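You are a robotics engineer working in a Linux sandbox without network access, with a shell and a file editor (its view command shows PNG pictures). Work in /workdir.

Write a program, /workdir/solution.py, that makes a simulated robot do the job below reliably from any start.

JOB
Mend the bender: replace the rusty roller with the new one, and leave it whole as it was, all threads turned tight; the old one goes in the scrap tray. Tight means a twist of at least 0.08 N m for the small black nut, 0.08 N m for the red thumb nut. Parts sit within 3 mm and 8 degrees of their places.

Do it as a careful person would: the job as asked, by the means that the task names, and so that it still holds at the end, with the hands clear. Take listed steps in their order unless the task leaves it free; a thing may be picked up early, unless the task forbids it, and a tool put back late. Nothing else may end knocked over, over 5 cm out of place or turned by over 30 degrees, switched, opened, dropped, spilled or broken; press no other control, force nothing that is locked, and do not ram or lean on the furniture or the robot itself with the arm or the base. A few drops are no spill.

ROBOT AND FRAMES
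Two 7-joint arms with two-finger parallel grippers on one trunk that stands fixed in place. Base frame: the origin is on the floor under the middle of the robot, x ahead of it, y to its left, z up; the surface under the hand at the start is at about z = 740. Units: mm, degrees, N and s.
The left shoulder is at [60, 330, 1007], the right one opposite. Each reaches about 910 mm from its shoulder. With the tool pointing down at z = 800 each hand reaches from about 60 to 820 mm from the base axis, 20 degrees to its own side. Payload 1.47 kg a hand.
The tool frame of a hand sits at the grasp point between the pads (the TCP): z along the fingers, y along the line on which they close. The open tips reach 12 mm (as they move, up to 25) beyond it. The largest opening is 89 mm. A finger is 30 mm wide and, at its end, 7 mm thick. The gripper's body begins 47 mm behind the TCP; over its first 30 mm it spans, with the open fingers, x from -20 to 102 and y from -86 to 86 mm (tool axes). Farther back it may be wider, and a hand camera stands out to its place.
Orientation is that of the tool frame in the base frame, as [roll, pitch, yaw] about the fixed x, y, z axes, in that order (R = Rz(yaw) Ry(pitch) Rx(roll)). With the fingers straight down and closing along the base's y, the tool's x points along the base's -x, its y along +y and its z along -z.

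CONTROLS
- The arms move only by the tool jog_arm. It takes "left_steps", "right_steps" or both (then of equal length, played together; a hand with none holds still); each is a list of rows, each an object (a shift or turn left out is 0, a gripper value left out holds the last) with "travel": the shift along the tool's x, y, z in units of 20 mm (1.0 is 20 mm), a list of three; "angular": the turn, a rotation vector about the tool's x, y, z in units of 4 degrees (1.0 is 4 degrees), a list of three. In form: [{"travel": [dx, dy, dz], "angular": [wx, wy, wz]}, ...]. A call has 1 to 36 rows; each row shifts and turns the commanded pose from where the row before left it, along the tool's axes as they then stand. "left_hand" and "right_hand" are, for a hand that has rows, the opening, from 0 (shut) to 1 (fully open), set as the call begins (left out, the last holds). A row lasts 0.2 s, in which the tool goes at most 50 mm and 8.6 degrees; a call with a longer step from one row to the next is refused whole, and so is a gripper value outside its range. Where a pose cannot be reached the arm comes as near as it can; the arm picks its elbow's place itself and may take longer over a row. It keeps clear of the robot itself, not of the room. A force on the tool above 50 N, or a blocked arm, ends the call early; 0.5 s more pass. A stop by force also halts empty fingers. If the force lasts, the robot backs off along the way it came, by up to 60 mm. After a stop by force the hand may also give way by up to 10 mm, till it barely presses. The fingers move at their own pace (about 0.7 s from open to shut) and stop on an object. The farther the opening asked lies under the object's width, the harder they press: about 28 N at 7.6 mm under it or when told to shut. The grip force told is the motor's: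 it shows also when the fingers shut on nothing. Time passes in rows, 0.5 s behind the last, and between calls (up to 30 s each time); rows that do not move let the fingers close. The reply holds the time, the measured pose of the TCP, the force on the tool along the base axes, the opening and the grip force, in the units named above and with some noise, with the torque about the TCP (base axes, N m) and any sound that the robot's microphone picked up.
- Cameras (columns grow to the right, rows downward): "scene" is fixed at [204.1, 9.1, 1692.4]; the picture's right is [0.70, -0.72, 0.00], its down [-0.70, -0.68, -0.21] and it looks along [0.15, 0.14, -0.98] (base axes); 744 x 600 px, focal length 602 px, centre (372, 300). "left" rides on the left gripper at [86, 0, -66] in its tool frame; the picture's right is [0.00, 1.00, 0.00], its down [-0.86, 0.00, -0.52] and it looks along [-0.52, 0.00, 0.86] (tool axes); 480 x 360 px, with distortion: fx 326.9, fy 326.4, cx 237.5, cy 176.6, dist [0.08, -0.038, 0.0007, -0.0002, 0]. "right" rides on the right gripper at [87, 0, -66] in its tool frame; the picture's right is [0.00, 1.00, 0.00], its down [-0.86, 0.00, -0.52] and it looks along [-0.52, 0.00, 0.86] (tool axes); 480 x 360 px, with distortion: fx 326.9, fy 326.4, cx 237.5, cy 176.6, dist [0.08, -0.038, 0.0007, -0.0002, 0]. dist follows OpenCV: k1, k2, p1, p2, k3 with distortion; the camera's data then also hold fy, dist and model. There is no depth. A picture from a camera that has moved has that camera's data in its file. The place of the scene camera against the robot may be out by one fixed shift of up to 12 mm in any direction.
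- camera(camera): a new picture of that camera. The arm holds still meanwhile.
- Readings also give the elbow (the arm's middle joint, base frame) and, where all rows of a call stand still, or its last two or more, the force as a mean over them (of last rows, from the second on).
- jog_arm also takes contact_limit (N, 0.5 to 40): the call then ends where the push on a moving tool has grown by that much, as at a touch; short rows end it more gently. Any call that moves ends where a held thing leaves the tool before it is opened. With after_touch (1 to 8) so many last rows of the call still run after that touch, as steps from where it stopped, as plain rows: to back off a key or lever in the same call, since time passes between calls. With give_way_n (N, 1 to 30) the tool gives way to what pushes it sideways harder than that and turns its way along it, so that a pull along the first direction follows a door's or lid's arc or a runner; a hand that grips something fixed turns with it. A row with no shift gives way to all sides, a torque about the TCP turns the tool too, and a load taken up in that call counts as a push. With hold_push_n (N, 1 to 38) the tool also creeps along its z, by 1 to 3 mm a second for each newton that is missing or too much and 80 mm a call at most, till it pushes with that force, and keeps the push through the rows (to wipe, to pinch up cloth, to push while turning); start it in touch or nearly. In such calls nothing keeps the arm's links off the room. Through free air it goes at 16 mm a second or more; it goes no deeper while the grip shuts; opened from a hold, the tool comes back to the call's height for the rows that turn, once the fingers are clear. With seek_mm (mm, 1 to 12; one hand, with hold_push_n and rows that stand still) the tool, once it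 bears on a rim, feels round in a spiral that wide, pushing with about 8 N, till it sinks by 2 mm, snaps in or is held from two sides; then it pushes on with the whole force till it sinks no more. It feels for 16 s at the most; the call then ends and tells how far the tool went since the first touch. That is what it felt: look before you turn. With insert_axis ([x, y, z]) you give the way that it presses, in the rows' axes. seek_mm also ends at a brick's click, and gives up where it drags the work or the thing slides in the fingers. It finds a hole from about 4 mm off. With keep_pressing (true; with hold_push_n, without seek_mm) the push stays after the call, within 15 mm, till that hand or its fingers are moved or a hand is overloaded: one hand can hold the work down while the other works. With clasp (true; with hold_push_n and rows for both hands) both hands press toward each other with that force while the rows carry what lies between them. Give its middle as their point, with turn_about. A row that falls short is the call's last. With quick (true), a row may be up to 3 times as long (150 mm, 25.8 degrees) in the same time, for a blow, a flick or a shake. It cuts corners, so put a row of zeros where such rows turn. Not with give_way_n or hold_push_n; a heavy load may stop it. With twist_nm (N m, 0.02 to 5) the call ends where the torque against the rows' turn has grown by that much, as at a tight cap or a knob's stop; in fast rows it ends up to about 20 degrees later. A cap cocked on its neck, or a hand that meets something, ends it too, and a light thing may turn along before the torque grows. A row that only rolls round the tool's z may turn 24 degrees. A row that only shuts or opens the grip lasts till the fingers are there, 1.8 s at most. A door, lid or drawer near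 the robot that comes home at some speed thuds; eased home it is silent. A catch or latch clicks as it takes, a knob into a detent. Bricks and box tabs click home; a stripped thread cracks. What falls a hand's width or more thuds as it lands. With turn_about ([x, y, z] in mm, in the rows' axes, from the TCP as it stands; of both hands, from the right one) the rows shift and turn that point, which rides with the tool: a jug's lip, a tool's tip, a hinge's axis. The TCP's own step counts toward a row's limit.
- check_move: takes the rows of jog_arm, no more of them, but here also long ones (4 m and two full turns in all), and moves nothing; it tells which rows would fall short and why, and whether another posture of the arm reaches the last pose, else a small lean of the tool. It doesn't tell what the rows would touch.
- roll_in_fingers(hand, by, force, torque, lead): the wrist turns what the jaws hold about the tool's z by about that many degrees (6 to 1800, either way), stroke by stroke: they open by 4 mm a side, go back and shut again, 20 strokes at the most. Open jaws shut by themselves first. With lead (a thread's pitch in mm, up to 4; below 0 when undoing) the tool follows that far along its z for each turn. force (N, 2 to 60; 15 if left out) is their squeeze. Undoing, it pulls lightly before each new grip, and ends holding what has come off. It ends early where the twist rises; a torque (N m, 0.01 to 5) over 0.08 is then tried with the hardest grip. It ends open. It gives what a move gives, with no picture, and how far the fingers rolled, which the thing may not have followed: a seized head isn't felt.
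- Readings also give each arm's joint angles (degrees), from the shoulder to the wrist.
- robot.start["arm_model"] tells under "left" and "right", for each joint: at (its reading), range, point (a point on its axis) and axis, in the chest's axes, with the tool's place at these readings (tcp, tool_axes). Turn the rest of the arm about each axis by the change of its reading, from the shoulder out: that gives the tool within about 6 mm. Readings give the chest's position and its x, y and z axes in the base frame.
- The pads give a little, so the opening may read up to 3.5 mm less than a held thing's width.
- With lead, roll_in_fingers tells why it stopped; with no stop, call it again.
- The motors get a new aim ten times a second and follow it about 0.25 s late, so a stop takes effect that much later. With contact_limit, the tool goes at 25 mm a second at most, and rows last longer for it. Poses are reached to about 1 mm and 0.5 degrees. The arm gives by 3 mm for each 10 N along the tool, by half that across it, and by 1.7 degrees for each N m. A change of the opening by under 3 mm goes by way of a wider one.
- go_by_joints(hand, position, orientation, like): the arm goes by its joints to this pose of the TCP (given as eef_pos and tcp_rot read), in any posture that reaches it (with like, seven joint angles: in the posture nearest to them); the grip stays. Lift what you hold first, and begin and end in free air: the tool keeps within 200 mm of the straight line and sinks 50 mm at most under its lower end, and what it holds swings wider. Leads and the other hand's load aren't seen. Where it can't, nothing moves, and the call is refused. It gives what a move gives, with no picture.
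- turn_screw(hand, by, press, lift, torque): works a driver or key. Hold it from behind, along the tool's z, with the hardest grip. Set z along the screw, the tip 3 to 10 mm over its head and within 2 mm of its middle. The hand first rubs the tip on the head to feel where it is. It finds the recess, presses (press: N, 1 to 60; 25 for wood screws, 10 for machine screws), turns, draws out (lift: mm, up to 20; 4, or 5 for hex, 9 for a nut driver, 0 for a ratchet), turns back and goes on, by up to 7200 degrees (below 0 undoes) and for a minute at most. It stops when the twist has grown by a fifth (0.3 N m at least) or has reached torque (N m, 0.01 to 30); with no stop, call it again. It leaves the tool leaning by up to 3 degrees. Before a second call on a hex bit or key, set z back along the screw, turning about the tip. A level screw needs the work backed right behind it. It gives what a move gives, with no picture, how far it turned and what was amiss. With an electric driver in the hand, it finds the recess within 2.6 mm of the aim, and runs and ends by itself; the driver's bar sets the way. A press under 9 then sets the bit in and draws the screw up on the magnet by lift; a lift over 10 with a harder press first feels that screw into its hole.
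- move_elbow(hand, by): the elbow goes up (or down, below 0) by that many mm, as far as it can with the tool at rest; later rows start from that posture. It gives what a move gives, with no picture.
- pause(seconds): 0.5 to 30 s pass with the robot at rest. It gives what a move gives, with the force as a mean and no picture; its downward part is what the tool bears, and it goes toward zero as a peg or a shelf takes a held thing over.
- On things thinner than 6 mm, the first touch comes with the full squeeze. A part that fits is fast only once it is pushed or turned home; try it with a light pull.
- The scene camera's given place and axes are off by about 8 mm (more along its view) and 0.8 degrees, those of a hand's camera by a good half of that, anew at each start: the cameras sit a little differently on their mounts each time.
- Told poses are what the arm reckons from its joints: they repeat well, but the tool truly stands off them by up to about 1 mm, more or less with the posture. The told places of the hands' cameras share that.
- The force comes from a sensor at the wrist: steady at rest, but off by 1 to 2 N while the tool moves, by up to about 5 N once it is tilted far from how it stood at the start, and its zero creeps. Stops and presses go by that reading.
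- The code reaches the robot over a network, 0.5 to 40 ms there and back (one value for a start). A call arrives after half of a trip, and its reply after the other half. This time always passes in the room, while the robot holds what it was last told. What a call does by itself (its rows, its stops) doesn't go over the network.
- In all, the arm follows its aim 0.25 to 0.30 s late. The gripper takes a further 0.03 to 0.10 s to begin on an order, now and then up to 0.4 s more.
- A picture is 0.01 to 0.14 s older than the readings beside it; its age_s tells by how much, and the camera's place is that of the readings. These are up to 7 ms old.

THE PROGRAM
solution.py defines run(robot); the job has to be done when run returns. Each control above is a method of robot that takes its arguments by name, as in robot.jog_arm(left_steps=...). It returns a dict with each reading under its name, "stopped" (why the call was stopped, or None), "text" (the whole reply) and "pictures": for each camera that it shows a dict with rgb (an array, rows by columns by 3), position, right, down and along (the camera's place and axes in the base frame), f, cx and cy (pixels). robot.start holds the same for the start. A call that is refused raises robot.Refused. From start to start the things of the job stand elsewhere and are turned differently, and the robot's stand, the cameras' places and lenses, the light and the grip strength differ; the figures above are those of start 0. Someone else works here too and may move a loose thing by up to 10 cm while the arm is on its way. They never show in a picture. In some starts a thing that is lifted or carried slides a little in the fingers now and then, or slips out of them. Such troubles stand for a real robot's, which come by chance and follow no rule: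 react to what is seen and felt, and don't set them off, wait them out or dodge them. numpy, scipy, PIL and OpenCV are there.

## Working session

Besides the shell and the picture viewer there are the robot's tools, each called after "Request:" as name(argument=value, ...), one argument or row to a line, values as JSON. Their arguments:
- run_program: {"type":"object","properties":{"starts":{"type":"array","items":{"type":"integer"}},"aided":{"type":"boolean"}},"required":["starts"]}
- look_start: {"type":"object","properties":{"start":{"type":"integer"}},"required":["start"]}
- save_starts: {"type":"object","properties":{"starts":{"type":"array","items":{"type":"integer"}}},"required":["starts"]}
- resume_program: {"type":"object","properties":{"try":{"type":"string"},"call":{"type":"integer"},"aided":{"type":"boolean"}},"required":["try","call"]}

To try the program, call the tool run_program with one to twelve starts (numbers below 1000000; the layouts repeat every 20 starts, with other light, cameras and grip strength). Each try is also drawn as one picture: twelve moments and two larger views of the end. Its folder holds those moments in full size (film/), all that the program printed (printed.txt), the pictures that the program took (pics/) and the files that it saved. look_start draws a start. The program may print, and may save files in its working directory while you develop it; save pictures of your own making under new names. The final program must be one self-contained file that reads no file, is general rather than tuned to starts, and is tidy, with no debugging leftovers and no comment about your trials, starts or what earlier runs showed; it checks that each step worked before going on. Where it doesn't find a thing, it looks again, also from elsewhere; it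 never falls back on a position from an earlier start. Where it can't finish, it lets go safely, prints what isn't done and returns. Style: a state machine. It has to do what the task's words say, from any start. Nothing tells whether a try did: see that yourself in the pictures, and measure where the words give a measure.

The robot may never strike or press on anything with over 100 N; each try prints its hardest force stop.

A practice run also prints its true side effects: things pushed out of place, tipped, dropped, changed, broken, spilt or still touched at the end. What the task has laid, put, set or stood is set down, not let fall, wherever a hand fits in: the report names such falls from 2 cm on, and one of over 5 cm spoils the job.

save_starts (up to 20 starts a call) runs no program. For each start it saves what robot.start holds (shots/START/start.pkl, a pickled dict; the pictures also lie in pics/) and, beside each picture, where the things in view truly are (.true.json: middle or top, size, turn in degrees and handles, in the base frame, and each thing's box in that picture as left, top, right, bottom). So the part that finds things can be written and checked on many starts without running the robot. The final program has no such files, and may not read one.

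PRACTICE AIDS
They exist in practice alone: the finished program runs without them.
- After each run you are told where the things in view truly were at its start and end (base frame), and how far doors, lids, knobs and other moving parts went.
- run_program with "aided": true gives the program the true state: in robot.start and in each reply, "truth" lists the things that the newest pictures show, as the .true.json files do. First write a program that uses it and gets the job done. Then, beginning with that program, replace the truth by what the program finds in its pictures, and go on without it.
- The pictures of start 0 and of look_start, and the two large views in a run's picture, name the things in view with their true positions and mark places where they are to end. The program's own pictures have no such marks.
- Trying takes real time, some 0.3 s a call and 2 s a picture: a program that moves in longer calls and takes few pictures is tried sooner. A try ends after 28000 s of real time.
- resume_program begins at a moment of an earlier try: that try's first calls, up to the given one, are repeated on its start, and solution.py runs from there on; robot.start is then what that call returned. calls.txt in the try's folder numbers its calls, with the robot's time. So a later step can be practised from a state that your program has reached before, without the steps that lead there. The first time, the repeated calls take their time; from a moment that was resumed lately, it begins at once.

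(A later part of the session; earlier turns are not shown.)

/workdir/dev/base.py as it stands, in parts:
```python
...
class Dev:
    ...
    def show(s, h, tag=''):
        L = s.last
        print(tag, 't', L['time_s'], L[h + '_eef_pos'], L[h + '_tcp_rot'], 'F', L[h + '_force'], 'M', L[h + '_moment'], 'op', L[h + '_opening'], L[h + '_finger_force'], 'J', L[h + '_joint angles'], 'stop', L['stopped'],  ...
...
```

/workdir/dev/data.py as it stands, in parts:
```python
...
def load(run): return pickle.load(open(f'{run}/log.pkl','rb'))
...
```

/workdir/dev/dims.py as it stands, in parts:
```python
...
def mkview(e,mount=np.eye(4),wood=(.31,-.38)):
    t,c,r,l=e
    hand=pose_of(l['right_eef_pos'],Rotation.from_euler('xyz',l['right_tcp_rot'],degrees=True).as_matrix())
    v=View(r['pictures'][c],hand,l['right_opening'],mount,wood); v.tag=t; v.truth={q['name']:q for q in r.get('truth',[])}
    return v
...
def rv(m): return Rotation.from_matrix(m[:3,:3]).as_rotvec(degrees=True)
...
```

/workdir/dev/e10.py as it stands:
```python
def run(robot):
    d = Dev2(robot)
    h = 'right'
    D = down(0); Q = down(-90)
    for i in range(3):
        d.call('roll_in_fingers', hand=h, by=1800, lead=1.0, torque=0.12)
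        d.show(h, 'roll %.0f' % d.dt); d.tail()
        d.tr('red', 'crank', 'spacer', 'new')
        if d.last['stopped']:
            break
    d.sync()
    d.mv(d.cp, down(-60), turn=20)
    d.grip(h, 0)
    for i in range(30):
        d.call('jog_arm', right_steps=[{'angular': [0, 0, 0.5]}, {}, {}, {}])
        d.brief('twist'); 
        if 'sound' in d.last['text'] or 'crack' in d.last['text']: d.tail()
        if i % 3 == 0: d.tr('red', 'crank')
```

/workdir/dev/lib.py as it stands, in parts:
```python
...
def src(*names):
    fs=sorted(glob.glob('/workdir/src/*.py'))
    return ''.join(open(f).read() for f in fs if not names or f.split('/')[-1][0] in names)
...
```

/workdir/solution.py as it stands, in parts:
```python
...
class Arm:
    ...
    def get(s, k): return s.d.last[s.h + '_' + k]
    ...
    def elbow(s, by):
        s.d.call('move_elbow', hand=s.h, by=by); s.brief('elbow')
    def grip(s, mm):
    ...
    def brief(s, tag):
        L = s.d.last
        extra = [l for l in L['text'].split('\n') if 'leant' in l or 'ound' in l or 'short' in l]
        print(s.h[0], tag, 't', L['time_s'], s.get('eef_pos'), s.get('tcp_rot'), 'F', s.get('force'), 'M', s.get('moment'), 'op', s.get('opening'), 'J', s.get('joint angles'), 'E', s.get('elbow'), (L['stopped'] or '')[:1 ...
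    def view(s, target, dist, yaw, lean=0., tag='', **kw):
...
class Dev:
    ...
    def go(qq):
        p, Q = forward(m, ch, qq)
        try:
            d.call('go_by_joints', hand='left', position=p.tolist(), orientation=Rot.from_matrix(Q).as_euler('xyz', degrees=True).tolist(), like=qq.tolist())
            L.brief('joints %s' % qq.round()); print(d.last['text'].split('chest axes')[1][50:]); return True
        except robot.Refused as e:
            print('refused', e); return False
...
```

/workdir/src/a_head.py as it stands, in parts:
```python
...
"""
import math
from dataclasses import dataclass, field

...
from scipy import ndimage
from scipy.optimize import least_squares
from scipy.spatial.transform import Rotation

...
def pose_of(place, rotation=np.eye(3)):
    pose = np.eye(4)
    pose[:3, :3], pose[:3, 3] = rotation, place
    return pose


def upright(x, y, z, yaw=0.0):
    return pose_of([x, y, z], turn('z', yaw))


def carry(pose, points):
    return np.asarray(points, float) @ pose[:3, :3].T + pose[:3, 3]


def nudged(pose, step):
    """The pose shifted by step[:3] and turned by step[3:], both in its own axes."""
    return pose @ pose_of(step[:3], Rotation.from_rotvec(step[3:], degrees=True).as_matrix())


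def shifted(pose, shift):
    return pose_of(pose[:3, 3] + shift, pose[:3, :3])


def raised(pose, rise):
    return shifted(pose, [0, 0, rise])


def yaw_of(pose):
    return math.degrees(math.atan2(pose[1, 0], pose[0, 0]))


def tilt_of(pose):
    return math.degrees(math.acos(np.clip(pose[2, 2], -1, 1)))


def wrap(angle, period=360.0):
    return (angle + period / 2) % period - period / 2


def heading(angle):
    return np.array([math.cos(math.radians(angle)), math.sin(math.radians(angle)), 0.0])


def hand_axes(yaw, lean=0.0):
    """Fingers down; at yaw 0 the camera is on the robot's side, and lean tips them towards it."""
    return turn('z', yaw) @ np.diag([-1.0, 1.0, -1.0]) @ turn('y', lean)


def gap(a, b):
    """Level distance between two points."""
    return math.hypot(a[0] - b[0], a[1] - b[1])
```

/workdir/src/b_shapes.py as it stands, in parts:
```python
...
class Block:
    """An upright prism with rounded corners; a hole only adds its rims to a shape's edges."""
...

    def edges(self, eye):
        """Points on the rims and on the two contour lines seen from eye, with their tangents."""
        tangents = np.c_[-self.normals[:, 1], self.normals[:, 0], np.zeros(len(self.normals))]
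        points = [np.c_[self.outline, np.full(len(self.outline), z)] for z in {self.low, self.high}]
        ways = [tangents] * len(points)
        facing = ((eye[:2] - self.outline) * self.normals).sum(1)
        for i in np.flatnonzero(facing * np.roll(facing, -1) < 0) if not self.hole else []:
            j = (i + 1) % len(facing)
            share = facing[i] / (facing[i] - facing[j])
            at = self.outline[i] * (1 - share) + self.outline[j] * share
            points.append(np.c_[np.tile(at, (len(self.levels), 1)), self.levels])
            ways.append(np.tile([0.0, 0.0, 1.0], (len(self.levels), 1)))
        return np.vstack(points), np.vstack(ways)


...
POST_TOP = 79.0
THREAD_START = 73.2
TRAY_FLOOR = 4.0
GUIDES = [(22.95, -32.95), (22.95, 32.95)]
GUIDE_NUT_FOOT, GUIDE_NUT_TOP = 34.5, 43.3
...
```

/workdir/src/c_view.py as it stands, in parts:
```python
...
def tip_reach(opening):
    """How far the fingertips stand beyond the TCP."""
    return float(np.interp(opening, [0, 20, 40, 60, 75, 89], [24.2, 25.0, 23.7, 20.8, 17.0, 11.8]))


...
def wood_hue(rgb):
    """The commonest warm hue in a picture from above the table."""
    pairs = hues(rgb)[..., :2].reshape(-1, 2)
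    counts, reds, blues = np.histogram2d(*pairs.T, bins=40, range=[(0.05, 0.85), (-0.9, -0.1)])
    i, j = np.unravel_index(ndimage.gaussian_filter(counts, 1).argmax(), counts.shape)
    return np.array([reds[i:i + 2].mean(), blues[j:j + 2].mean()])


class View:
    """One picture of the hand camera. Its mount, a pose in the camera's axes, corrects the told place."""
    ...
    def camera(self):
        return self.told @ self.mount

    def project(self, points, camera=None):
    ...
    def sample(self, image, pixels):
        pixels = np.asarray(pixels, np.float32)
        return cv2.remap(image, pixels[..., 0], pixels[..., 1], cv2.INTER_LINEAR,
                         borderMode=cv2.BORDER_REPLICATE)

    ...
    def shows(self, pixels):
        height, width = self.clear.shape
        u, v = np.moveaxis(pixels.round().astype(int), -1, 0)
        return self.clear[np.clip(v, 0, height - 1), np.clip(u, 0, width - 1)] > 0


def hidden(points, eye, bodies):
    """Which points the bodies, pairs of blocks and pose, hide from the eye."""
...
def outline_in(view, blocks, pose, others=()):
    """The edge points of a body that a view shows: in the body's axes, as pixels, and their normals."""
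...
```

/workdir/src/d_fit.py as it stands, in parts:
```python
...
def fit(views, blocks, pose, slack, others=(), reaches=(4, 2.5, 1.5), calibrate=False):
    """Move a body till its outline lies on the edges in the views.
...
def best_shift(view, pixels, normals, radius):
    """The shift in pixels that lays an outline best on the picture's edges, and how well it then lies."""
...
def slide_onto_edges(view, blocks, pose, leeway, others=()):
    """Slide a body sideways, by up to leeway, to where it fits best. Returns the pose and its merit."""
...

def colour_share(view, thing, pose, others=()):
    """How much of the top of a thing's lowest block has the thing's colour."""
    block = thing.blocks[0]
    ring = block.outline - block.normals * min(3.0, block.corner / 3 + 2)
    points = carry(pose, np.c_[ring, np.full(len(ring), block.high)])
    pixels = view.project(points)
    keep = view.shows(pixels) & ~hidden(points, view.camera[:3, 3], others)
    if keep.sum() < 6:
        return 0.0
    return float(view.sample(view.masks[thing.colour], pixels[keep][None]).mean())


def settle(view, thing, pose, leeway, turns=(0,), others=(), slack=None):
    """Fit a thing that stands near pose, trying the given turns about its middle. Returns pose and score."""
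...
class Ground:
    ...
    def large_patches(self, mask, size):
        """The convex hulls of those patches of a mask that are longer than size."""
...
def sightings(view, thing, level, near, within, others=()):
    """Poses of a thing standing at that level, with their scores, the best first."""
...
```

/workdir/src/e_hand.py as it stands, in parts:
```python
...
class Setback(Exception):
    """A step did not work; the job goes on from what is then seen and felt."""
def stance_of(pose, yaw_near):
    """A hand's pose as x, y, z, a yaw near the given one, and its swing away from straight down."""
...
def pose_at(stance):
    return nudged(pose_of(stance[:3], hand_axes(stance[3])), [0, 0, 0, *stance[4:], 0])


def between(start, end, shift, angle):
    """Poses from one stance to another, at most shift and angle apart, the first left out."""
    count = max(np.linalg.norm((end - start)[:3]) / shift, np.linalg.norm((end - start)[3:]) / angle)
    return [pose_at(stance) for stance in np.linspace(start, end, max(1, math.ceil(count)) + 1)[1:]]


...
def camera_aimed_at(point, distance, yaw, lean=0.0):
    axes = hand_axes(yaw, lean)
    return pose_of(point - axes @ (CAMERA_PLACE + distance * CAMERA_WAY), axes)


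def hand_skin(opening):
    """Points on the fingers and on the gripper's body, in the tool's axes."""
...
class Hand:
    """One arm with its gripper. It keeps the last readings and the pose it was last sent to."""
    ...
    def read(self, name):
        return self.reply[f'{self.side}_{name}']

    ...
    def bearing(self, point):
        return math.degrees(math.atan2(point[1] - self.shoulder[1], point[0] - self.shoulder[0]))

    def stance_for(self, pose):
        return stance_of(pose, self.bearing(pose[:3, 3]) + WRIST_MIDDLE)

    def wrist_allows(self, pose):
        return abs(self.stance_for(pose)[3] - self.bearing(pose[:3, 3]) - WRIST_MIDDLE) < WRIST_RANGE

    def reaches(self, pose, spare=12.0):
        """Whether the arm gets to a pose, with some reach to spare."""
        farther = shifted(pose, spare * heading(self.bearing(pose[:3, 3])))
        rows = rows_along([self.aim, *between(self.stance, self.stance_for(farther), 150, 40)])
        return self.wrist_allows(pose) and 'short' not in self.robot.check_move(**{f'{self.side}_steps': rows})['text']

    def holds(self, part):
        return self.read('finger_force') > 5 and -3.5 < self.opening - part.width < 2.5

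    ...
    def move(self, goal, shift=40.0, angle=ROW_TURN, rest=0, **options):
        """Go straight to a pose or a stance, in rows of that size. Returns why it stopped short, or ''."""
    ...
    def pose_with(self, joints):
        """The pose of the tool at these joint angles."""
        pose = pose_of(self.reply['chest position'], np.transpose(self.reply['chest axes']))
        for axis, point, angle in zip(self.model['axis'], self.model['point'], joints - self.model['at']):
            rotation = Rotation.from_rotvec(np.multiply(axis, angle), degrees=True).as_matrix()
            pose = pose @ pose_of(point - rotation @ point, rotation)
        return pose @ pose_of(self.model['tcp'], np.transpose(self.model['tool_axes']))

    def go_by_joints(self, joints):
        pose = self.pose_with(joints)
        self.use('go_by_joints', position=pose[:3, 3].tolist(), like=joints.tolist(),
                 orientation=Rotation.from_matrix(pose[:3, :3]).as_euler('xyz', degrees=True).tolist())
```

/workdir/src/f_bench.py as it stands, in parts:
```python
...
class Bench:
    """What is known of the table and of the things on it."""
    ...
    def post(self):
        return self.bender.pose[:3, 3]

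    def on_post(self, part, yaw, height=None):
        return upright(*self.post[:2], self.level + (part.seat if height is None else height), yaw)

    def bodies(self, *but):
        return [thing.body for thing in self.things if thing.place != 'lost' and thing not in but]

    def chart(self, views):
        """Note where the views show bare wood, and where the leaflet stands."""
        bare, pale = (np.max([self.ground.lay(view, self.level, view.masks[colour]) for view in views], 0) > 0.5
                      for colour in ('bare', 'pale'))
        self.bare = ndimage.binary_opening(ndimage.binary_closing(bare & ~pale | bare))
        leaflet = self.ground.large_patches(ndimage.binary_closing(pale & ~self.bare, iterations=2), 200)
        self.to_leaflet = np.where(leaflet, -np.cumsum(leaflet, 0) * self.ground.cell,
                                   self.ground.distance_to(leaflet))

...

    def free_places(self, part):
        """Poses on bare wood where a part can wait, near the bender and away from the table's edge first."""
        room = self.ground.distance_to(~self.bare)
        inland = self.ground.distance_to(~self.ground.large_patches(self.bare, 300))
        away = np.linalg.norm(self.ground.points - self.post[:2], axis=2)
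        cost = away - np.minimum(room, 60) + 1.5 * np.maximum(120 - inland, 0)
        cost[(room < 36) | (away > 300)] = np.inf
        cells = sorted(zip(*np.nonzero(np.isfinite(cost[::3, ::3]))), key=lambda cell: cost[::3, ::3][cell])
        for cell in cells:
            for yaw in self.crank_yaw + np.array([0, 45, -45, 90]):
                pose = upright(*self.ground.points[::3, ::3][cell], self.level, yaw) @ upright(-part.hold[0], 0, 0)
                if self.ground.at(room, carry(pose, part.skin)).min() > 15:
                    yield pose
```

View /workdir/v/sheet.png

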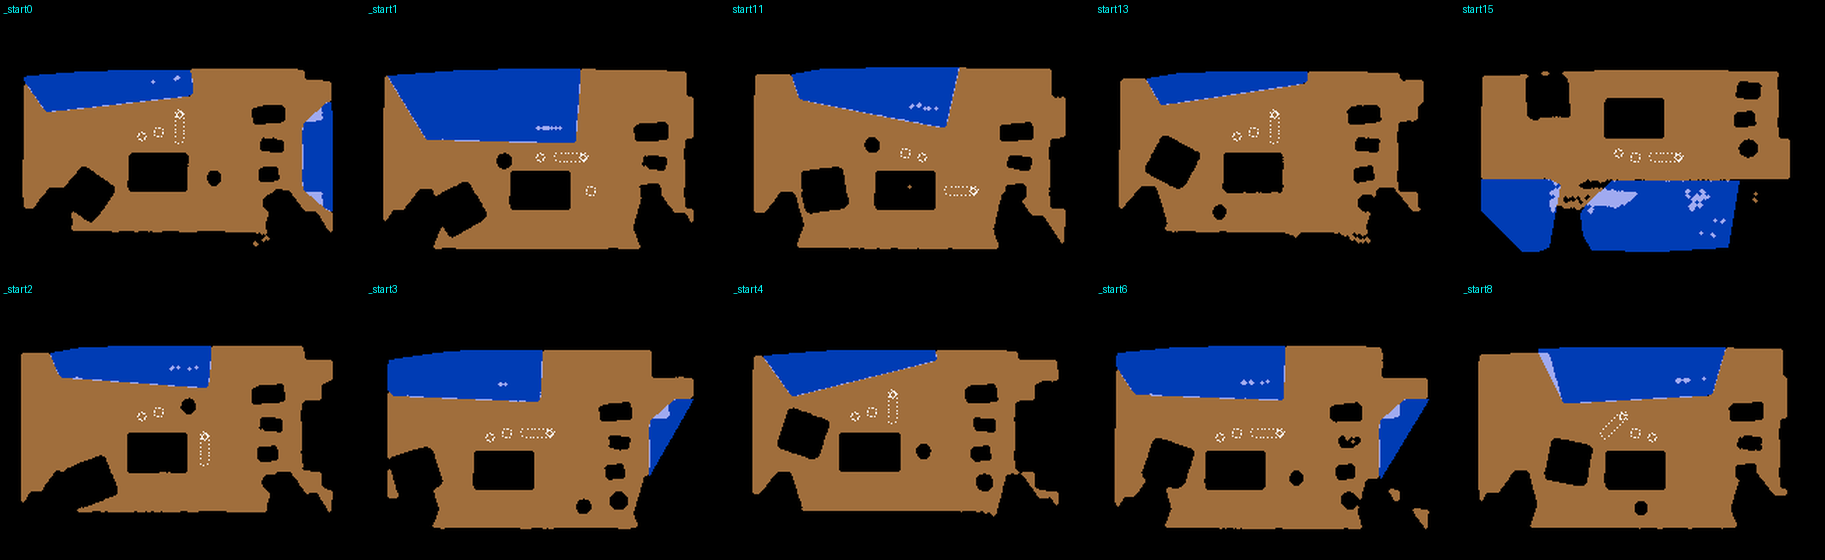

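```bash
cd /workdir && python3 - <<'E'
s=open('/workdir/src/f_bench.py').read()
s=s.replace('''        self.bare = ndimage.binary_opening(ndimage.binary_closing(bare & ~pale | bare))
        leaflet = self.ground.large_patches(ndimage.binary_closing(pale & ~self.bare, iterations=2), 200)
''','''        self.bare = ndimage.binary_opening(ndimage.binary_closing(bare))
        behind = self.ground.points[..., 0] > self.post[0] + 70
        leaflet = self.ground.large_patches(ndimage.binary_closing(pale & behind & ~self.bare, iterations=2), 200)
''')
s=s.replace('''    def bodies(self, *but):''','''    def is_home(self, part):
        return abs(part.pose[2, 3] - self.level - part.seat) < 2.5 or part is self.nut

    def move_bender(self, pose):
        for part in self.stack:
            part.pose = shifted(part.pose, pose[:3, 3] - self.post)
        self.bender.pose = pose

    def bodies(self, *but):''')
open('/workdir/src/f_bench.py','w').write(s)
s=open('/workdir/src/b_shapes.py').read()
s=s.replace('''    def edges(self, eye):''','''    def lifted(self, rise):
        return Block(*(self.core + self.corner), self.corner, self.low + rise, self.high + rise, *self.middle, self.hole)

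    def edges(self, eye):''')
open('/workdir/src/b_shapes.py','w').write(s)
E
cat > src/g_job.py <<'E'


# ---------------------------------------------------------------- the job

SURE = 0.35             # least score of a thing in a close view
OVERVIEW = 510.0        # height of the camera over the table for a wide view
CRUISE = 46.0           # least height over the table at which the hand or its load goes sideways
PLAY = 14.0             # how much wider than a part the fingers open
GUIDE_NUT_WIDTH = 15.5
GUIDE_TWIST, NUT_TWIST = 0.11, 0.2
PECKS = [np.zeros(3)] + [radius * heading(angle) for radius, step in [(0.9, 60), (1.8, 45)]
                         for angle in range(0, 360, step)]
MOST_SETBACKS, MOST_STEPS = 20, 150


class Job:
    """The state machine. Each state is a method that returns the next state."""

    def __init__(self, robot):
        self.robot = robot
        self.left, self.hand = Hand(robot, 'left'), Hand(robot, 'right')
        self.bench = Bench()
        self.mount, self.wood = np.eye(4), None
        self.overview = []
        self.part = None                    # the thing that the next state works on
        self.held, self.grasp = None, None  # the part in the fingers, and its pose in the tool's axes
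        self.good_grasp = False
        self.nut_level = None               # height of the shut fingers on the tight thumb nut
        self.guides_tight = self.nut_tight = False
        self.setbacks = 0

    def run(self):
        state = self.park_left_arm
        for _ in range(MOST_STEPS):
            try:
                state = state()
            except (Setback, self.robot.Refused) as setback:
                print(f'{state.__name__}: {setback}')
                self.setbacks += 1
                state = self.recover if self.setbacks < MOST_SETBACKS else self.give_up
            if state is None:
                return
        self.give_up()

    # ------------------------------------------------------------ looking

    def look(self):
        picture = self.robot.camera(camera='right')['pictures']['right']
        if self.wood is None:
            self.wood = wood_hue(picture['rgb'])
        if self.held:
            self.held.pose = self.hand.pose @ self.grasp
        return View(picture, self.hand.pose, self.hand.opening, self.mount, self.wood)

    def look_from(self, pose):
        self.travel(pose)
        return self.look()

    def look_down_at(self, x, y, height=OVERVIEW):
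        point = np.array([x, y, self.bench.level])
        return self.look_from(self.choose(camera_aimed_at(point, height, yaw, CAMERA_DOWN)
                                          for yaw in (-180, self.hand.bearing(point) - 180, -90)))

    def look_at_post(self):
        """A view from where the hand is. It also tells anew where the bender stands against the arm."""
        view, bender = self.look(), self.bench.bender
        pose, share = fit([view], bender.blocks, bender.pose, [1.5, 1.5, 0, 0, 0, 0.3], self.bench.bodies(bender))
        if share > SURE:
            self.bench.move_bender(pose)
        return view

    def seen_on_post(self, view, part, heights):
        """The pose and score of a part on the post, with its foot near one of these heights."""
        bench, others = self.bench, self.bench.bodies(part)
        yaws = np.arange(-180, 180, 4) % part.period if part.period else [0]
        options = [bench.on_post(part, bench.crank_yaw + wrap(yaw, part.period or 360), height)
                   for yaw in np.unique(yaws) for height in heights]
        pose = max(options, key=lambda option: best_shift(
            view, *outline_in(view, part.blocks, option, others)[1:], 1)[1])
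        pose, share = fit([view], part.blocks, pose, [0.4, 0.4, 1, 0, 0, 3 * bool(part.period)], others)
        return pose, share * min(1.0, colour_share(view, part, pose, others) / 0.6)

    def seen_in_hand(self, view):
        """The pose in the tool's axes of the held part, and its score."""
        part = self.held
        pose, _ = slide_onto_edges(view, part.blocks, view.hand @ self.grasp, 5)
        pose, share = fit([view], part.blocks, pose, [2, 2, 0, 0, 0, 0], reaches=(2.5, 1.5, 1.5))
        return np.linalg.inv(view.hand) @ pose, share

    def sees(self, view, thing, leeway=12):
        """Whether a loose thing shows about where it was; its pose is brought up to date."""
        turns = range(-12, 13, 4) if thing.period else [0]
        pose, score = settle(view, thing, thing.pose, leeway, turns, self.bench.bodies(thing))
        if score > SURE:
            thing.pose = pose
        return score > SURE

    # ------------------------------------------------------------ getting about

    def skin(self, opening=None):
        skin = hand_skin(self.hand.opening if opening is None else opening)
        return np.vstack([skin, carry(self.grasp, self.held.skin)]) if self.held else skin

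    def choose(self, poses, opening=None, margin=8.0, but=()):
        """The first of some poses of the hand that is in reach and clear, or else the clearest."""
        skin, tight = self.skin(opening), []
        for pose in filter(self.hand.wrist_allows, poses):
            clearance = self.bench.clearance(carry(pose, skin), self.held, *but)
            if clearance < margin:
                tight.append((clearance, pose))
            elif self.hand.reaches(pose):
                return pose
        for clearance, pose in sorted(tight, key=lambda option: -option[0]):
            if clearance > -6 and self.hand.reaches(pose):
                return pose
        raise Setback('no clear pose of the hand is in reach')

    def travel(self, goal, opening=None):
        """Go up, across and down to a pose, as low as the things on the way allow."""
        hand, bench = self.hand, self.bench
        start, end = hand.stance, hand.stance_for(goal)
        skin = self.skin(max(hand.opening, opening or 0))
        depth = max(stance[2] - carry(pose_at(stance), skin)[:, 2].min() for stance in (start, end))

        def ways():
            for height in np.arange(CRUISE, 400, 8):
                first, last = (np.r_[stance[:2], max(stance[2], bench.level + depth + height), stance[3:]]
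                               for stance in (start, end))
                yield [first, last]
                yield [first, np.r_[first[:3], last[3:]], last]
                yield [first, np.r_[last[:3], first[3:]], last]

        def is_clear(way):
            poses = [pose for a, b in zip(way, way[1:]) for pose in between(a, b, 10, 8)]
            return bench.clearance(np.array([carry(pose, skin) for pose in poses]), self.held) > 5

        near = gap(start, end) < 6 and np.abs(start - end)[3:].max() < 10
        way = [] if near else next(filter(is_clear, ways()), None)
        if way is None:
            raise Setback('no clear way')
        shift = 25 if self.held else 40
        for stance in way:
            if np.abs(stance - hand.stance).max() > 1 and np.abs(stance - end).max() > 1:
                hand.go(stance, shift=shift)
        hand.go(end, shift=shift, rest=2, opening=opening)
        if self.held and not hand.holds(self.held):
            raise Setback(f'the {self.held.name} has left the fingers')

    def grip_of(self, part, pose, lean=0.0):
        """The pose of the hand that holds a part which stands at that pose."""
        tips = carry(pose, [part.hold[0], 0, part.hold[1] + 10 * math.tan(math.radians(abs(lean)))])
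        axes = hand_axes(yaw_of(pose), lean)
        return pose_of(tips - axes[:, 2] * tip_reach(part.width), axes)

    def grips_of(self, part):
        """The ways to take a part where it is, the best first."""
        turns = np.arange(0, 360, part.period or 30)
        turns = sorted(turns + (yaw_of(part.pose) if part.period else self.bench.crank_yaw),
                       key=lambda yaw: abs(wrap(yaw - self.bench.crank_yaw)))
        return [self.grip_of(part, upright(*part.pose[:3, 3], yaw)) for yaw in turns]

    def close_on(self, part, grip):
        """Go down round a part, shut the fingers, and learn how it sits in them."""
        hand = self.hand
        hand.go(grip, shift=4, contact_limit=5)
        hand.grip(0)
        if not hand.holds(part):
            hand.grip(part.width + PLAY)
            raise Setback(f'the fingers did not close on the {part.name}')
        yaw = yaw_of(hand.pose) + 180
        if part.period == 360:
            yaw += 180 * round(wrap(yaw_of(part.pose) - yaw) / 180)
        self.held, self.grasp = part, np.linalg.inv(hand.pose) @ upright(*part.pose[:3, 3], yaw)
        self.grasp[1, 3] = 0
        grasp, share = self.seen_in_hand(self.look())
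        self.good_grasp = share > SURE
        if self.good_grasp:
            self.grasp = grasp

    def let_go(self, place):
        part, hand = self.held, self.hand
        part.place, part.pose = place, hand.pose @ self.grasp
        self.held = None
        hand.grip(part.width + PLAY)

    def set_down(self, grip, place, level):
        """Lower the held part till it bears on what is under the grip, let go, and look from above."""
        part, hand = self.held, self.hand
        stopped = hand.move(raised(grip, -5), shift=1.6, contact_limit=2.5)
        if not hand.holds(part) or hand.pose[2, 3] > grip[2, 3] + 12:
            raise Setback(f'the {part.name} did not get down: {stopped}')
        self.let_go(place)
        part.pose = upright(*part.pose[:2, 3], level, yaw_of(part.pose))
        hand.go(raised(hand.aim, 40), shift=15, rest=2)
        if not self.sees(self.look(), part):
            part.place = 'lost'

    # ------------------------------------------------------------ states: getting ready

    def park_left_arm(self):
        left = self.left
        if left.read('elbow')[2] < left.shoulder[2] + 235:
            left.use('move_elbow', by=300)
        joints = np.array(left.read('joint angles'))
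        parked = np.array([joints[0], 0, 12 - joints[0], 70, 0, 35, joints[6]])
        try:
            left.go_by_joints(parked)
        except self.robot.Refused:
            left.go_by_joints((joints + parked) / 2)
            left.go_by_joints(parked)
        if gap(left.pose[:3, 3], left.pose_with(parked)[:3, 3]) > 30:
            raise Setback('the left arm is not out of the way')
        return self.find_bender

    def find_bender(self):
        bench, bender = self.bench, self.bench.bender
        self.hand.go(raised(self.hand.aim, bench.level + 400 - self.hand.aim[2, 3]), opening=FULL_OPENING)
        for x, y in [(440, 0), (440, 200), (600, 0), (440, -200), (600, 200), (600, -200)]:
            found = sightings(self.look_down_at(x, y), bender, bench.level, np.array([x, y]), 350)
            if found and found[0][1] > 0.3:
                bender.place, bender.pose = 'table', found[0][0]
                bench.stack = [bench.rusty, bench.crank, bench.spacer, bench.nut]
                bench.crank_yaw = yaw_of(bender.pose) - 90
                for part in bench.stack:
                    part.place, part.pose = 'post', bench.on_post(part, bench.crank_yaw)
                return self.survey
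        raise Setback('the bender is not to be seen')

    def survey(self):
        x, y = self.bench.post[:2]
        self.overview = [self.look_down_at(x + ahead, y + aside) for ahead, aside in [(20, 180), (130, 0), (20, -150)]]
        self.bench.chart(self.overview)
        return self.measure_bender

    def measure_bender(self):
        """Place the bender exactly, and with it the table's level and the camera on its mount."""
        bench, bender, hand = self.bench, self.bench.bender, self.hand
        views = []
        for x, y, distance, yaw in [(0, 30, 200, -235), (-15, -20, 250, -170), (0, 20, 200, -10),
                                    (20, 0, 270, -70), (0, -10, 180, -90)]:
            pose = camera_aimed_at(bench.post + [x, y, 45], distance, yaw)
            views.append(self.look_from(self.choose(raised(pose, rise) for rise in (0, 30, 60))))
        blocks = bender.blocks + [block.lifted(bench.nut.seat) for block in bench.nut.blocks]
        others = bench.bodies(bender, bench.nut)
        pose, share = calibrated(views, blocks, bender.pose, others)
        if share < 0.45:
            raise Setback('the views of the bender do not agree')
        bench.move_bender(pose)
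        self.nut_level = self.feel_nut()
        bench.level = self.nut_level - tip_reach(0) - bench.nut.seat - bench.nut.height
        pose, _ = fit(views, blocks, raised(pose, bench.level - pose[2, 3]), [3, 3, 0, 0, 0, 1], others,
                      (3, 2, 1.5), calibrate=True)
        bench.move_bender(pose)
        self.mount = views[0].mount
        for view in self.overview:
            view.mount = self.mount
        bench.chart(self.overview)
        pose, score = self.seen_on_post(views[-2], bench.crank, [bench.crank.seat])
        if score > SURE:
            bench.crank.pose, bench.crank_yaw = pose, yaw_of(pose)
        hand.grip(FULL_OPENING)
        return self.decide

    def feel_nut(self):
        """The height of the hand when its shut fingers rest on the thumb nut."""
        bench, hand = self.bench, self.hand
        top = bench.post + [0, 0, bench.nut.seat + bench.nut.height + tip_reach(0)]
        touch = pose_of(top, hand_axes(-90))
        self.travel(raised(touch, 16), opening=0)
        if not hand.move(raised(touch, -8), shift=1.2, contact_limit=2):
            raise Setback('the thumb nut is not to be felt')
        level = hand.pose[2, 3]
        hand.go(raised(touch, 20))
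        return level

    # ------------------------------------------------------------ states: what next

    def wanted(self):
        """The part that is to go on the post next, if it is time for one."""
        bench = self.bench
        ready = self.guides_tight and bench.rusty.place == 'tray' and self.stack_is_right()
        return bench.goal[len(bench.stack)] if ready and len(bench.stack) < len(bench.goal) else None

    def stack_is_right(self):
        stack = self.bench.stack
        return stack == self.bench.goal[:len(stack)] and all(map(self.bench.is_home, stack))

    def decide(self):
        bench = self.bench
        if self.held is bench.rusty and bench.tray.place != 'lost':
            return self.scrap
        if self.held:
            return self.put_on if self.held is self.wanted() and self.good_grasp else self.put_aside
        self.hand.use('move_elbow', by=200)
        self.part = next((thing for thing in bench.things if thing.place == 'lost'), None)
        if self.part:
            return self.search
        if not self.stack_is_right():
            self.part = bench.stack[-1]
            return self.unscrew if self.part is bench.nut else self.take
        if bench.rusty.place != 'tray':
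            self.part = bench.rusty
            return self.take
        if not self.guides_tight:
            return self.tighten_guides
        self.part = self.wanted()
        if self.part:
            return self.take
        return self.inspect if self.nut_tight else self.screw_on

    def recover(self):
        """After a setback: find out what the fingers hold, and get clear of the work."""
        hand, bench = self.hand, self.bench
        if self.nut_level is None:
            return self.park_left_arm
        if self.held and hand.holds(self.held):
            rise = bench.level + POST_TOP + 8 - (hand.pose @ self.grasp)[2, 3]
            if rise > 0:
                self.good_grasp = False
                if hand.move(raised(hand.aim, rise), shift=4, contact_limit=10):
                    self.let_go('lost')
        elif self.held:
            self.let_go('lost')
        bench.stack = [part for part in bench.stack if part.place == 'post' and part is not self.held]
        if not self.held:
            hand.move(raised(hand.aim, max(0, bench.level + 120 - hand.aim[2, 3])), shift=4, contact_limit=10)
        return self.decide

    def search(self):
        thing, bench = self.part, self.bench
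        self.travel(raised(self.hand.aim, max(0, bench.level + 150 - self.hand.aim[2, 3])), FULL_OPENING)
        if thing.pose is not None and thing.seat and gap(thing.pose[:3, 3], bench.post) < 40:
            view = self.look_from(camera_aimed_at(bench.post + [0, 0, 60], 170, -60))
            pose, score = self.seen_on_post(view, thing, np.arange(thing.seat, THREAD_START + 2, 2))
            if score > SURE:
                thing.place, thing.pose = 'post', pose
                bench.stack.append(thing)
                return self.decide
        tried = []
        for views in self.searching_views(thing):
            found = [sighting for view in views for sighting in
                     sightings(view, thing, bench.level, view.camera[:3, 3], 330, bench.bodies())]
            for pose, score in sorted(found, key=lambda sighting: -sighting[1]):
                place = pose[:3, 3]
                if score < 0.2 or any(gap(place, other) < 12 for other in tried):
                    continue
                if bench.clearance(carry(pose, thing.middle[None])) < 3:
                    continue
                tried.append(place)
                thing.pose = pose
                if self.confirm(thing):
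                    thing.place = 'loose'
                    return self.decide
        raise Setback(f'the {thing.name} is not to be seen')

    def searching_views(self, thing):
        x, y = self.bench.post[:2]
        yield self.overview if thing.pose is None else [self.look_down_at(*thing.pose[:2, 3], 300)]
        for ahead, aside in [(0, 0), (0, -200), (0, 200), (170, -120), (170, 120), (-80, -100), (-80, 100)]:
            yield [self.look_down_at(x + ahead, y + aside, 420)]

    def confirm(self, thing):
        """Look closely at a thing, from a second side if need be."""
        point = carry(thing.pose, thing.middle)
        outward = self.hand.bearing(point) - 180
        distance = 260 if thing is self.bench.tray else 190
        sides = [[(outward, 20), (outward, 35), (-90, 20)], [(-60, 0), (-120, 0), (outward + 40, 35)]]
        for side in sides:
            pose = self.choose(camera_aimed_at(point, distance + more, yaw, lean)
                               for more in (0, 50) for yaw, lean in side)
            if self.sees(self.look_from(pose), thing):
                return True
        return False

    # ------------------------------------------------------------ states: handling the parts

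    def take(self):
        part, bench, hand = self.part, self.bench, self.hand
        opening = part.width + PLAY
        for _ in range(4):
            grip = self.choose(self.grips_of(part), opening, 4, but=[part, *bench.stack])
            self.travel(raised(grip, max(30, CRUISE - part.hold[1])), opening)
            before = part.pose
            if part.place == 'post':
                pose, score = self.seen_on_post(self.look_at_post(), part, [before[2, 3] - bench.level])
                height = part.seat if bench.is_home(part) else pose[2, 3] - bench.level
                part.pose = bench.on_post(part, yaw_of(pose) if score > SURE else yaw_of(before), height)
            elif not self.sees(self.look(), part):
                part.place = 'lost'
                return self.decide
            grip = min(self.grips_of(part), key=lambda option: np.abs(option - grip)[:3, :3].max())
            if gap(grip[:3, 3], hand.aim[:3, 3]) < 3 and np.abs(grip - hand.aim)[:3, :3].max() < 0.1:
                break
        hand.go(raised(grip, hand.aim[2, 3] - grip[2, 3] - 5))
        self.close_on(part, grip)
        return self.lift

    def lift(self):
        part, bench, hand = self.held, self.bench, self.hand
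        rise = 12
        if part in bench.stack:
            bench.stack.remove(part)
            rise = bench.level + POST_TOP + 7 - (hand.pose @ self.grasp)[2, 3]
        part.place = 'hand'
        hand.go(raised(hand.aim, max(rise, 1)), shift=5, contact_limit=15)
        return self.decide

    def unscrew(self):
        bench, hand, nut = self.bench, self.hand, self.bench.nut
        self.nut_tight = False
        self.grip_nut(-90)
        for _ in range(6):
            if 'come off' in hand.use('roll_in_fingers', by=-1080, lead=-1.0):
                self.held, self.grasp = nut, self.grasp_of_nut
                return self.lift
        raise Setback('the thumb nut does not come off')

    def grip_nut(self, yaw):
        bench, nut = self.bench, self.bench.nut
        self.travel(raised(self.grip_of(nut, upright(*nut.pose[:3, 3], yaw)), 30), nut.width + PLAY)
        self.look_at_post()
        grip = self.grip_of(nut, upright(*nut.pose[:3, 3], yaw))
        self.hand.go(raised(grip, 22))
        self.close_on(nut, grip)
        self.grasp_of_nut, self.held = self.grasp, None

    def put_aside(self):
        part, bench = self.held, self.bench
        opening, to_hand = part.width + PLAY, np.linalg.inv(self.grasp)
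        spare = hand_skin(opening + 16)
        places = (pose for pose in bench.free_places(part)
                  if bench.clearance(np.vstack([carry(self.grip_of(part, pose), spare), carry(pose, part.skin)]),
                                     part) > 10)
        grip = self.choose((pose @ to_hand for pose in itertools.islice(places, 40)), opening)
        view = self.look_from(raised(grip, 30))
        if not bench.shows_bare(view, grip @ self.grasp, part):
            bench.strike_out(carry(grip @ self.grasp, part.middle))
            return self.put_aside
        self.set_down(grip, 'loose', bench.level)
        return self.decide

    def scrap(self):
        bench, tray, roller = self.bench, self.bench.tray, self.held
        floor = bench.level + TRAY_FLOOR
        for _ in range(4):
            middle = tray.pose[:3, 3]
            outward = self.hand.bearing(middle) - 180
            grips = []
            for lean in (0, 12, 22, 32, 42):
                for side in (0, 25, -25, 50, -50):
                    grip = pose_of([0, 0, 0], hand_axes(outward + side, lean))
                    foot = (grip @ self.grasp)[:3, 3]
                    lowest = carry(grip @ self.grasp, roller.skin)[:, 2].min()
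                    grips.append(shifted(grip, [middle[0] - foot[0], middle[1] - foot[1], floor - lowest]))
            grip = self.choose(grips, but=[tray])
            view = self.look_from(raised(grip, 60))
            if not self.sees(view, tray, 20):
                found = sightings(view, tray, bench.level, middle, 140, bench.bodies(tray))
                if not found or found[0][1] < SURE:
                    tray.place = 'lost'
                    return self.decide
                tray.pose = found[0][0]
            if gap(tray.pose[:3, 3], middle) < 12:
                break
        self.hand.go(raised(grip, 22), shift=4, contact_limit=4)
        self.set_down(grip, 'tray', floor)
        return self.decide

    def tighten_guides(self):
        bench, hand = self.bench, self.hand
        for guide in GUIDES:
            nut = carry(bench.bender.pose, [*guide, GUIDE_NUT_FOOT + 1.5 + tip_reach(GUIDE_NUT_WIDTH)])
            radial = math.degrees(math.atan2(*(nut - bench.post)[1::-1]))
            yaw = min((radial, radial - 180), key=lambda angle: abs(wrap(angle + 90)))
            start, end = (pose_of(nut, hand_axes(yaw + angle)) for angle in (12, -12))
            self.travel(raised(start, 25), GUIDE_NUT_WIDTH + 10)
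            for _ in range(40):
                hand.go(start, shift=4, contact_limit=6)
                hand.grip(0)
                if abs(hand.opening - GUIDE_NUT_WIDTH) > 3:
                    hand.grip(GUIDE_NUT_WIDTH + 10)
                    raise Setback('the fingers did not close on a small black nut')
                stopped = hand.move(end, angle=1, twist_nm=GUIDE_TWIST)
                hand.grip(GUIDE_NUT_WIDTH + 10)
                if 'torque' in stopped:
                    break
            else:
                raise Setback('a small black nut does not get tight')
        self.guides_tight = True
        return self.decide

    def put_on(self):
        part, bench, hand = self.held, self.bench, self.hand
        yaw = bench.crank_yaw
        if part is bench.crank:
            yaw += wrap(yaw_of(bench.new.pose) - yaw, 90)
        height = THREAD_START if part is bench.nut else part.seat

        def grip_at(height):
            return bench.on_post(part, yaw, height) @ np.linalg.inv(self.grasp)

        if not hand.wrist_allows(grip_at(height)):
            self.good_grasp = False
            return self.decide
        self.travel(grip_at(POST_TOP + 7))
        view = self.look_at_post()
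        grasp, share = self.seen_in_hand(view)
        if share < SURE or np.linalg.norm((grasp - self.grasp)[:3, 3]) > 1.0:
            self.good_grasp = False
            raise Setback(f'the {part.name} has slid in the fingers')
        self.grasp = grasp
        hand.go(grip_at(POST_TOP + 2.5), shift=2)
        goal = grip_at(height)
        for peck in PECKS:
            if peck.any():
                hand.go(shifted(goal, peck + [0, 0, hand.pose[2, 3] - goal[2, 3] + 2.5]), shift=1.5)
            for limit in (7, 11):
                before = hand.pose[2, 3]
                hand.move(raised(hand.aim, goal[2, 3] - 1.5 - hand.aim[2, 3]), shift=1.5, give_way_n=1, contact_limit=limit)
                if not hand.holds(part):
                    raise Setback(f'the {part.name} has left the fingers')
                if hand.pose[2, 3] < goal[2, 3] + 1.5:
                    return self.start_thread if part is bench.nut else self.leave_on_post
        raise Setback(f'the {part.name} does not go on the post')

    def leave_on_post(self):
        part, bench, hand = self.held, self.bench, self.hand
        self.let_go('lost')
        hand.go(raised(hand.aim, 40), shift=15, rest=2)
        pose, score = self.seen_on_post(self.look_at_post(), part, [part.seat])
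        if score > SURE:
            part.place, part.pose = 'post', pose
            bench.stack.append(part)
        return self.decide

    def start_thread(self):
        """Turn the thumb nut under a light push till it no longer lifts off."""
        bench, hand, nut = self.bench, self.hand, self.bench.nut
        for _ in range(4):
            here = hand.stance
            last = hand.bearing(here) + WRIST_MIDDLE - WRIST_RANGE + 10
            hand.move(np.r_[here[:3], last, 0, 0], hold_push_n=4)
            here = hand.stance
            if hand.move(here + [0, 0, 3.5, 0, 0, 0], shift=0.5, contact_limit=4):
                self.let_go('post')
                nut.pose = bench.on_post(nut, 0, THREAD_START - 0.5)
                bench.stack.append(nut)
                return self.screw_on
            hand.move(here, shift=0.7, contact_limit=4)
            hand.grip(nut.width + PLAY)
            hand.go(here + [0, 0, 0, 240, 0, 0])
            hand.grip(0)
        raise Setback('the thumb nut does not take to its thread')

    def screw_on(self):
        bench, hand, nut = self.bench, self.hand, self.bench.nut
        self.grip_nut(-40)
        for _ in range(6):
            if 'torque' in hand.use('roll_in_fingers', by=1800, lead=1.0, torque=NUT_TWIST):
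                break
        else:
            raise Setback('the thumb nut does not get tight')
        nut.pose = bench.on_post(nut, 0)
        hand.go(raised(hand.aim, 25), shift=15)
        if self.feel_nut() > self.nut_level + 1.5:
            print('the thumb nut binds before it is home')
            return self.unscrew
        self.grip_nut(-60)
        here = hand.stance
        self.nut_tight = 'torque' in hand.move(here - [0, 0, 0, 15, 0, 0], angle=0.5, twist_nm=NUT_TWIST)
        hand.grip(nut.width + PLAY)
        hand.go(raised(hand.aim, 30), shift=15)
        return self.decide

    # ------------------------------------------------------------ states: the end

    def inspect(self):
        bench = self.bench
        self.travel(camera_aimed_at(bench.post + [0, -20, 50], 200, -20), FULL_OPENING)
        pose, score = self.seen_on_post(self.look_at_post(), bench.crank, [bench.crank.seat])
        print('crank', score, yaw_of(pose))
        return self.withdraw

    def withdraw(self):
        self.travel(pose_of(self.bench.post + [-60, -100, 330], hand_axes(-90)), FULL_OPENING)
        print('The bender is mended and the rusty roller is in the scrap tray.')

    def give_up(self):
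        print('Not done')


def run(robot):
    Job(robot).run()
E
python3 - <<'E'
s=open('/workdir/src/a_head.py').read()
s=s.replace("import math\nfrom dataclasses import dataclass, field","import itertools\nimport math\nfrom dataclasses import dataclass").replace("from scipy.optimize import least_squares\n","")
open('/workdir/src/a_head.py','w').write(s)
s=open('/workdir/src/d_fit.py').read()
s=s.replace('''def colour_share(''','''def calibrated(views, blocks, pose, others):
    """Fit a body and the camera's mount to views from several sides, starting from a rough pose."""
    slid = [slide_onto_edges(view, blocks, pose, 14, others)[0] for view in views]
    system = np.vstack([np.c_[np.eye(2), -view.camera[:2, :2]] for view in views])
    shifts = np.linalg.lstsq(system, np.concatenate([(each - pose)[:2, 3] for each in slid]), rcond=None)[0]
    for view in views:
        view.mount = nudged(view.mount, [*shifts[2:], 0, 0, 0, 0])
    return fit(views, blocks, shifted(pose, [*shifts[:2], 0]), [5, 5, 0, 0, 0, 3], others,
               (8, 6, 4, 3, 2, 1.5), calibrate=True)


def colour_share(''')
open('/workdir/src/d_fit.py','w').write(s)
s=open('/workdir/src/f_bench.py').read()
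s=s.replace('''    def free_places(''','''    def shows_bare(self, view, pose, part):
        """Whether a view shows nothing but wood where a part is to stand."""
        points = self.ground.points[::1, ::1].reshape(-1, 2)
        points = np.c_[points, np.full(len(points), self.level)]
        points = points[np.linalg.norm(points - pose[:3, 3], axis=1) < 120]
        points = points[part.blocks[0].distance(carry(np.linalg.inv(pose), points)) < 12]
        pixels = view.project(points)
        keep = view.shows(pixels) & ~hidden(points, view.camera[:3, 3], self.bodies())
        return keep.sum() < 10 or view.sample(view.masks['bare'], pixels[keep][None]).mean() > 0.6

    def strike_out(self, point):
        self.bare &= np.linalg.norm(self.ground.points - point[:2], axis=2) > 25

    def free_places(''')
open('/workdir/src/f_bench.py','w').write(s)
E
cat > dev/wrap.py <<'E'


# ======================= development wrapper (not part of the final program)
import builtins, pickle, time, traceback
_out = open('out.txt', 'w')
def _log(*a): builtins.print(*a, file=_out, flush=True)
def print(*a):
    _log('!!', *a); builtins.print(str(' '.join(map(str, a)))[:130])
np.set_printoptions(precision=2, suppress=True, linewidth=200)
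class _Spy:
    def __init__(s, robot):
        s.r = robot; s.start = robot.start; s.Refused = robot.Refused; s.last = robot.start; s.log = []; s.T = {}; s.state = ''; s.n = 0; s.job = None
        s.note(robot.start)
    def note(s, r):
        for t in r.get('truth', []):
            o = s.T.get(t['name'])
            if 'centre' in t and 'yaw' in t and not any(k in t['name'] for k in ('blue', 'black', 'brass')):
                if o and (np.abs(np.subtract(o['centre'], t['centre'])).max() > 1 or abs(o['yaw'] - t['yaw']) > 2 or abs(o['tilt'] - t['tilt']) > 2):
                    _log('      TRUTH', t['name'], t['centre'], t['yaw'], 'tilt', t['tilt'], t['foot_top_z'])
                    s.T[t['name']] = t
                elif not o: s.T[t['name']] = t
    def __getattr__(s, name):
        def call(**kw):
            r = getattr(s.r, name)(**kw); s.n += 1
            if name == 'camera':
                j = s.job
                belief = {t.name: (t.place, None if t.pose is None else t.pose.copy()) for t in j.bench.things}
                belief.update(mount=j.mount.copy(), wood=j.wood, level=j.bench.level, grasp=None if j.grasp is None else j.grasp.copy(), held=j.held and j.held.name)
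                s.log.append((s.state, kw['camera'], r, {k: v for k, v in s.last.items() if k not in ('pictures', 'truth', 'arm_model')}, belief))
                _log('   #%d pic %d' % (s.n, len(s.log) - 1))
            elif name != 'check_move':
                s.last = r
                h = kw.get('hand') or ('left' if 'left_steps' in kw else 'right')
                opts = {k: (round(v, 2) if isinstance(v, float) else v) for k, v in kw.items() if not k.endswith('steps') and k not in ('hand', 'position', 'orientation', 'like')}
                rpy = r[h + '_tcp_rot']; st = stance_of(pose_of(r[h + '_eef_pos'], Rotation.from_euler('xyz', rpy, degrees=True).as_matrix()), -130)
                extra = [l for l in r['text'].split('\n') if any(k in l for k in ('leant', 'ound', 'short', 'rolled', 'out of'))]
                _log('   #%d %s %s t%.0f' % (s.n, name[:4], len(kw.get(h + '_steps', [])), r['time_s']), st.round(1), 'F', r[h + '_force'], 'Mz', r[h + '_moment'][2], 'op', r[h + '_opening'], 'J7', r[h + '_joint angles'][6], opts or '', (r['stopped'] or '')[:75], extra or '')
            elif 'short' in r['text']: _log('   #%d check' % s.n, r['text'][-110:])
            s.note(r)
            return r
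        return call
def _trace(cls, name, show=None):
    f = getattr(cls, name)
    def g(self, *a, **k):
        if show is None:
            self.robot.state = name; _log('STATE', name, self.part and self.part.name, 'cpu %.0f' % time.process_time())
            try: return f(self, *a, **k)
            except (Setback, self.robot.Refused): raise
            except Exception: _log(traceback.format_exc()); raise
        r = f(self, *a, **k); _log('     ', name, show(self, a, r)); return r
    g.__name__ = name
    setattr(cls, name, g)
def _p(p): return '%s yaw %.1f tilt %.1f' % (p[:3, 3], yaw_of(p), tilt_of(p))
for _n in 'park_left_arm find_bender survey measure_bender recover search take lift unscrew put_aside scrap tighten_guides put_on leave_on_post start_thread screw_on inspect withdraw give_up turn_crank stand_up'.split():
    if hasattr(Job, _n): _trace(Job, _n)
_trace(Job, 'seen_on_post', lambda s, a, r: '%s %s q %.2f' % (a[1].name, _p(r[0]), r[1]))
_trace(Job, 'seen_in_hand', lambda s, a, r: '%s %s (was %s) q %.2f' % (s.held.name, r[0][:3, 3], s.grasp[:3, 3], r[1]))
_trace(Job, 'look_at_post', lambda s, a, r: _p(s.bench.bender.pose))
def _spy_fn(name, show):
    f = globals()[name]
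    def g(*a, **k):
        r = f(*a, **k)
        if traceback.extract_stack(limit=2)[0].name != '<listcomp>' and traceback.extract_stack(limit=2)[0].name != 'sightings': _log('     ', name, show(a, r))
        return r
    globals()[name] = g
_spy_fn('settle', lambda a, r: '%s %s q %.2f' % (a[1].name, _p(r[0]), r[1]))
_spy_fn('sightings', lambda a, r: a[1].name + ' ' + '; '.join('%s q %.2f' % (p[:3, 3].round(), q) for p, q in r[:4]))
_spy_fn('calibrated', lambda a, r: '%s q %.2f mount %s' % (_p(r[0]), r[1], a[0][0].mount[:3, 3]))
def run(robot):
    spy = _Spy(robot); spy.job = job = Job(spy)
    try: job.run()
    finally:
        pickle.dump(spy.log, open('log.pkl', 'wb')); _log('END cpu %.0f setbacks %d' % (time.process_time(), job.setbacks))
E
cat > dev/build.sh <<'E'
cd /workdir; cat src/*.py > solution.py; [ "$1" = final ] || cat dev/wrap.py >> solution.py; python3 -c "import solution" && rm -f out.txt; wc -l solution.py
E
sh dev/build.sh
cat > dev/t7.py <<'E'
exec(open('dev/dims.py').read()); exec(src('e','f'))
import time
for run in sorted(glob.glob('runs/014_*')):
    E=[e for e in load(run) if e[1]=='right']; wood=wood_hue(E[0][2]['pictures']['right']['rgb'])
    b=Bench(); p=sightings(mkview(E[0],wood=wood),b.bender,740,np.array([450,0]),400)[0][0]; b.bender.pose=p
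    b.stack=[b.rusty,b.crank,b.spacer,b.nut]
    for t in b.stack: t.place='post'; t.pose=b.on_post(t,yaw_of(p)-90)
    V=[mkview(e,wood=wood) for e in E[2:7]]; t0=time.time()
    B=b.bender.blocks+[k.lifted(b.nut.seat) for k in b.nut.blocks]
    q,s=calibrated(V,B,p,b.bodies(b.bender,b.nut))
    print(run[-7:],p[:2,3]-post(run),q[:2,3]-post(run),'%.2f %.2f'%(yaw_of(q),s),V[0].mount[:3,3],rv(V[0].mount),'%.1fs'%(time.time()-t0))
E
python3 dev/t7.py
```

```text
1441 solution.py
_start0 [2.06 5.74] [-0.46 -0.84] -0.36 0.75 [ 2.68  2.73 -1.99] [-0.1   0.42  0.21] 1.1s
_start1 [ 4.34 -2.52] [ 0.8  -0.07] 0.10 0.78 [-1.44  2.76 -3.7 ] [-0.14 -0.03  0.01] 1.1s
start11 [1.92 9.42] [0.58 0.5 ] -0.16 0.76 [ 3.49 -0.25 -4.63] [-0.28  0.78  0.42] 1.1s
start13 [3.77 3.79] [-0.75 -0.39] 0.12 0.77 [1.02 5.44 6.43] [-0.02  0.24  0.12] 1.1s
start15 [3.95 8.42] [0.38 2.01] 0.11 0.74 [ 3.99  1.28 -0.64] [-0.28  0.24  0.08] 1.1s
_start2 [-4.67  3.23] [-0.24  0.97] -0.10 0.77 [ 0.49  0.04 -5.1 ] [0.34 0.34 0.21] 1.1s
_start3 [1.89 2.33] [ 0.37 -0.34] -0.01 0.78 [-0.19 -1.21  2.73] [-0.5   0.23  0.13] 1.0s
_start4 [1.66 0.17] [ 0.62 -0.58] 0.05 0.77 [1.68 0.14 2.56] [-0.2  -0.04 -0.04] 1.0s
_start6 [-1.89 -0.73] [ 0.44 -0.27] -0.12 0.78 [ 2.18 -4.3  -9.58] [-0.18  0.2   0.09] 1.0s
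_start8 [ 0.59 -4.92] [ 0.6  -0.57] 0.06 0.76 [-2.17  0.79 -0.77] [ 0.09 -0.37 -0.18] 1.1s
```

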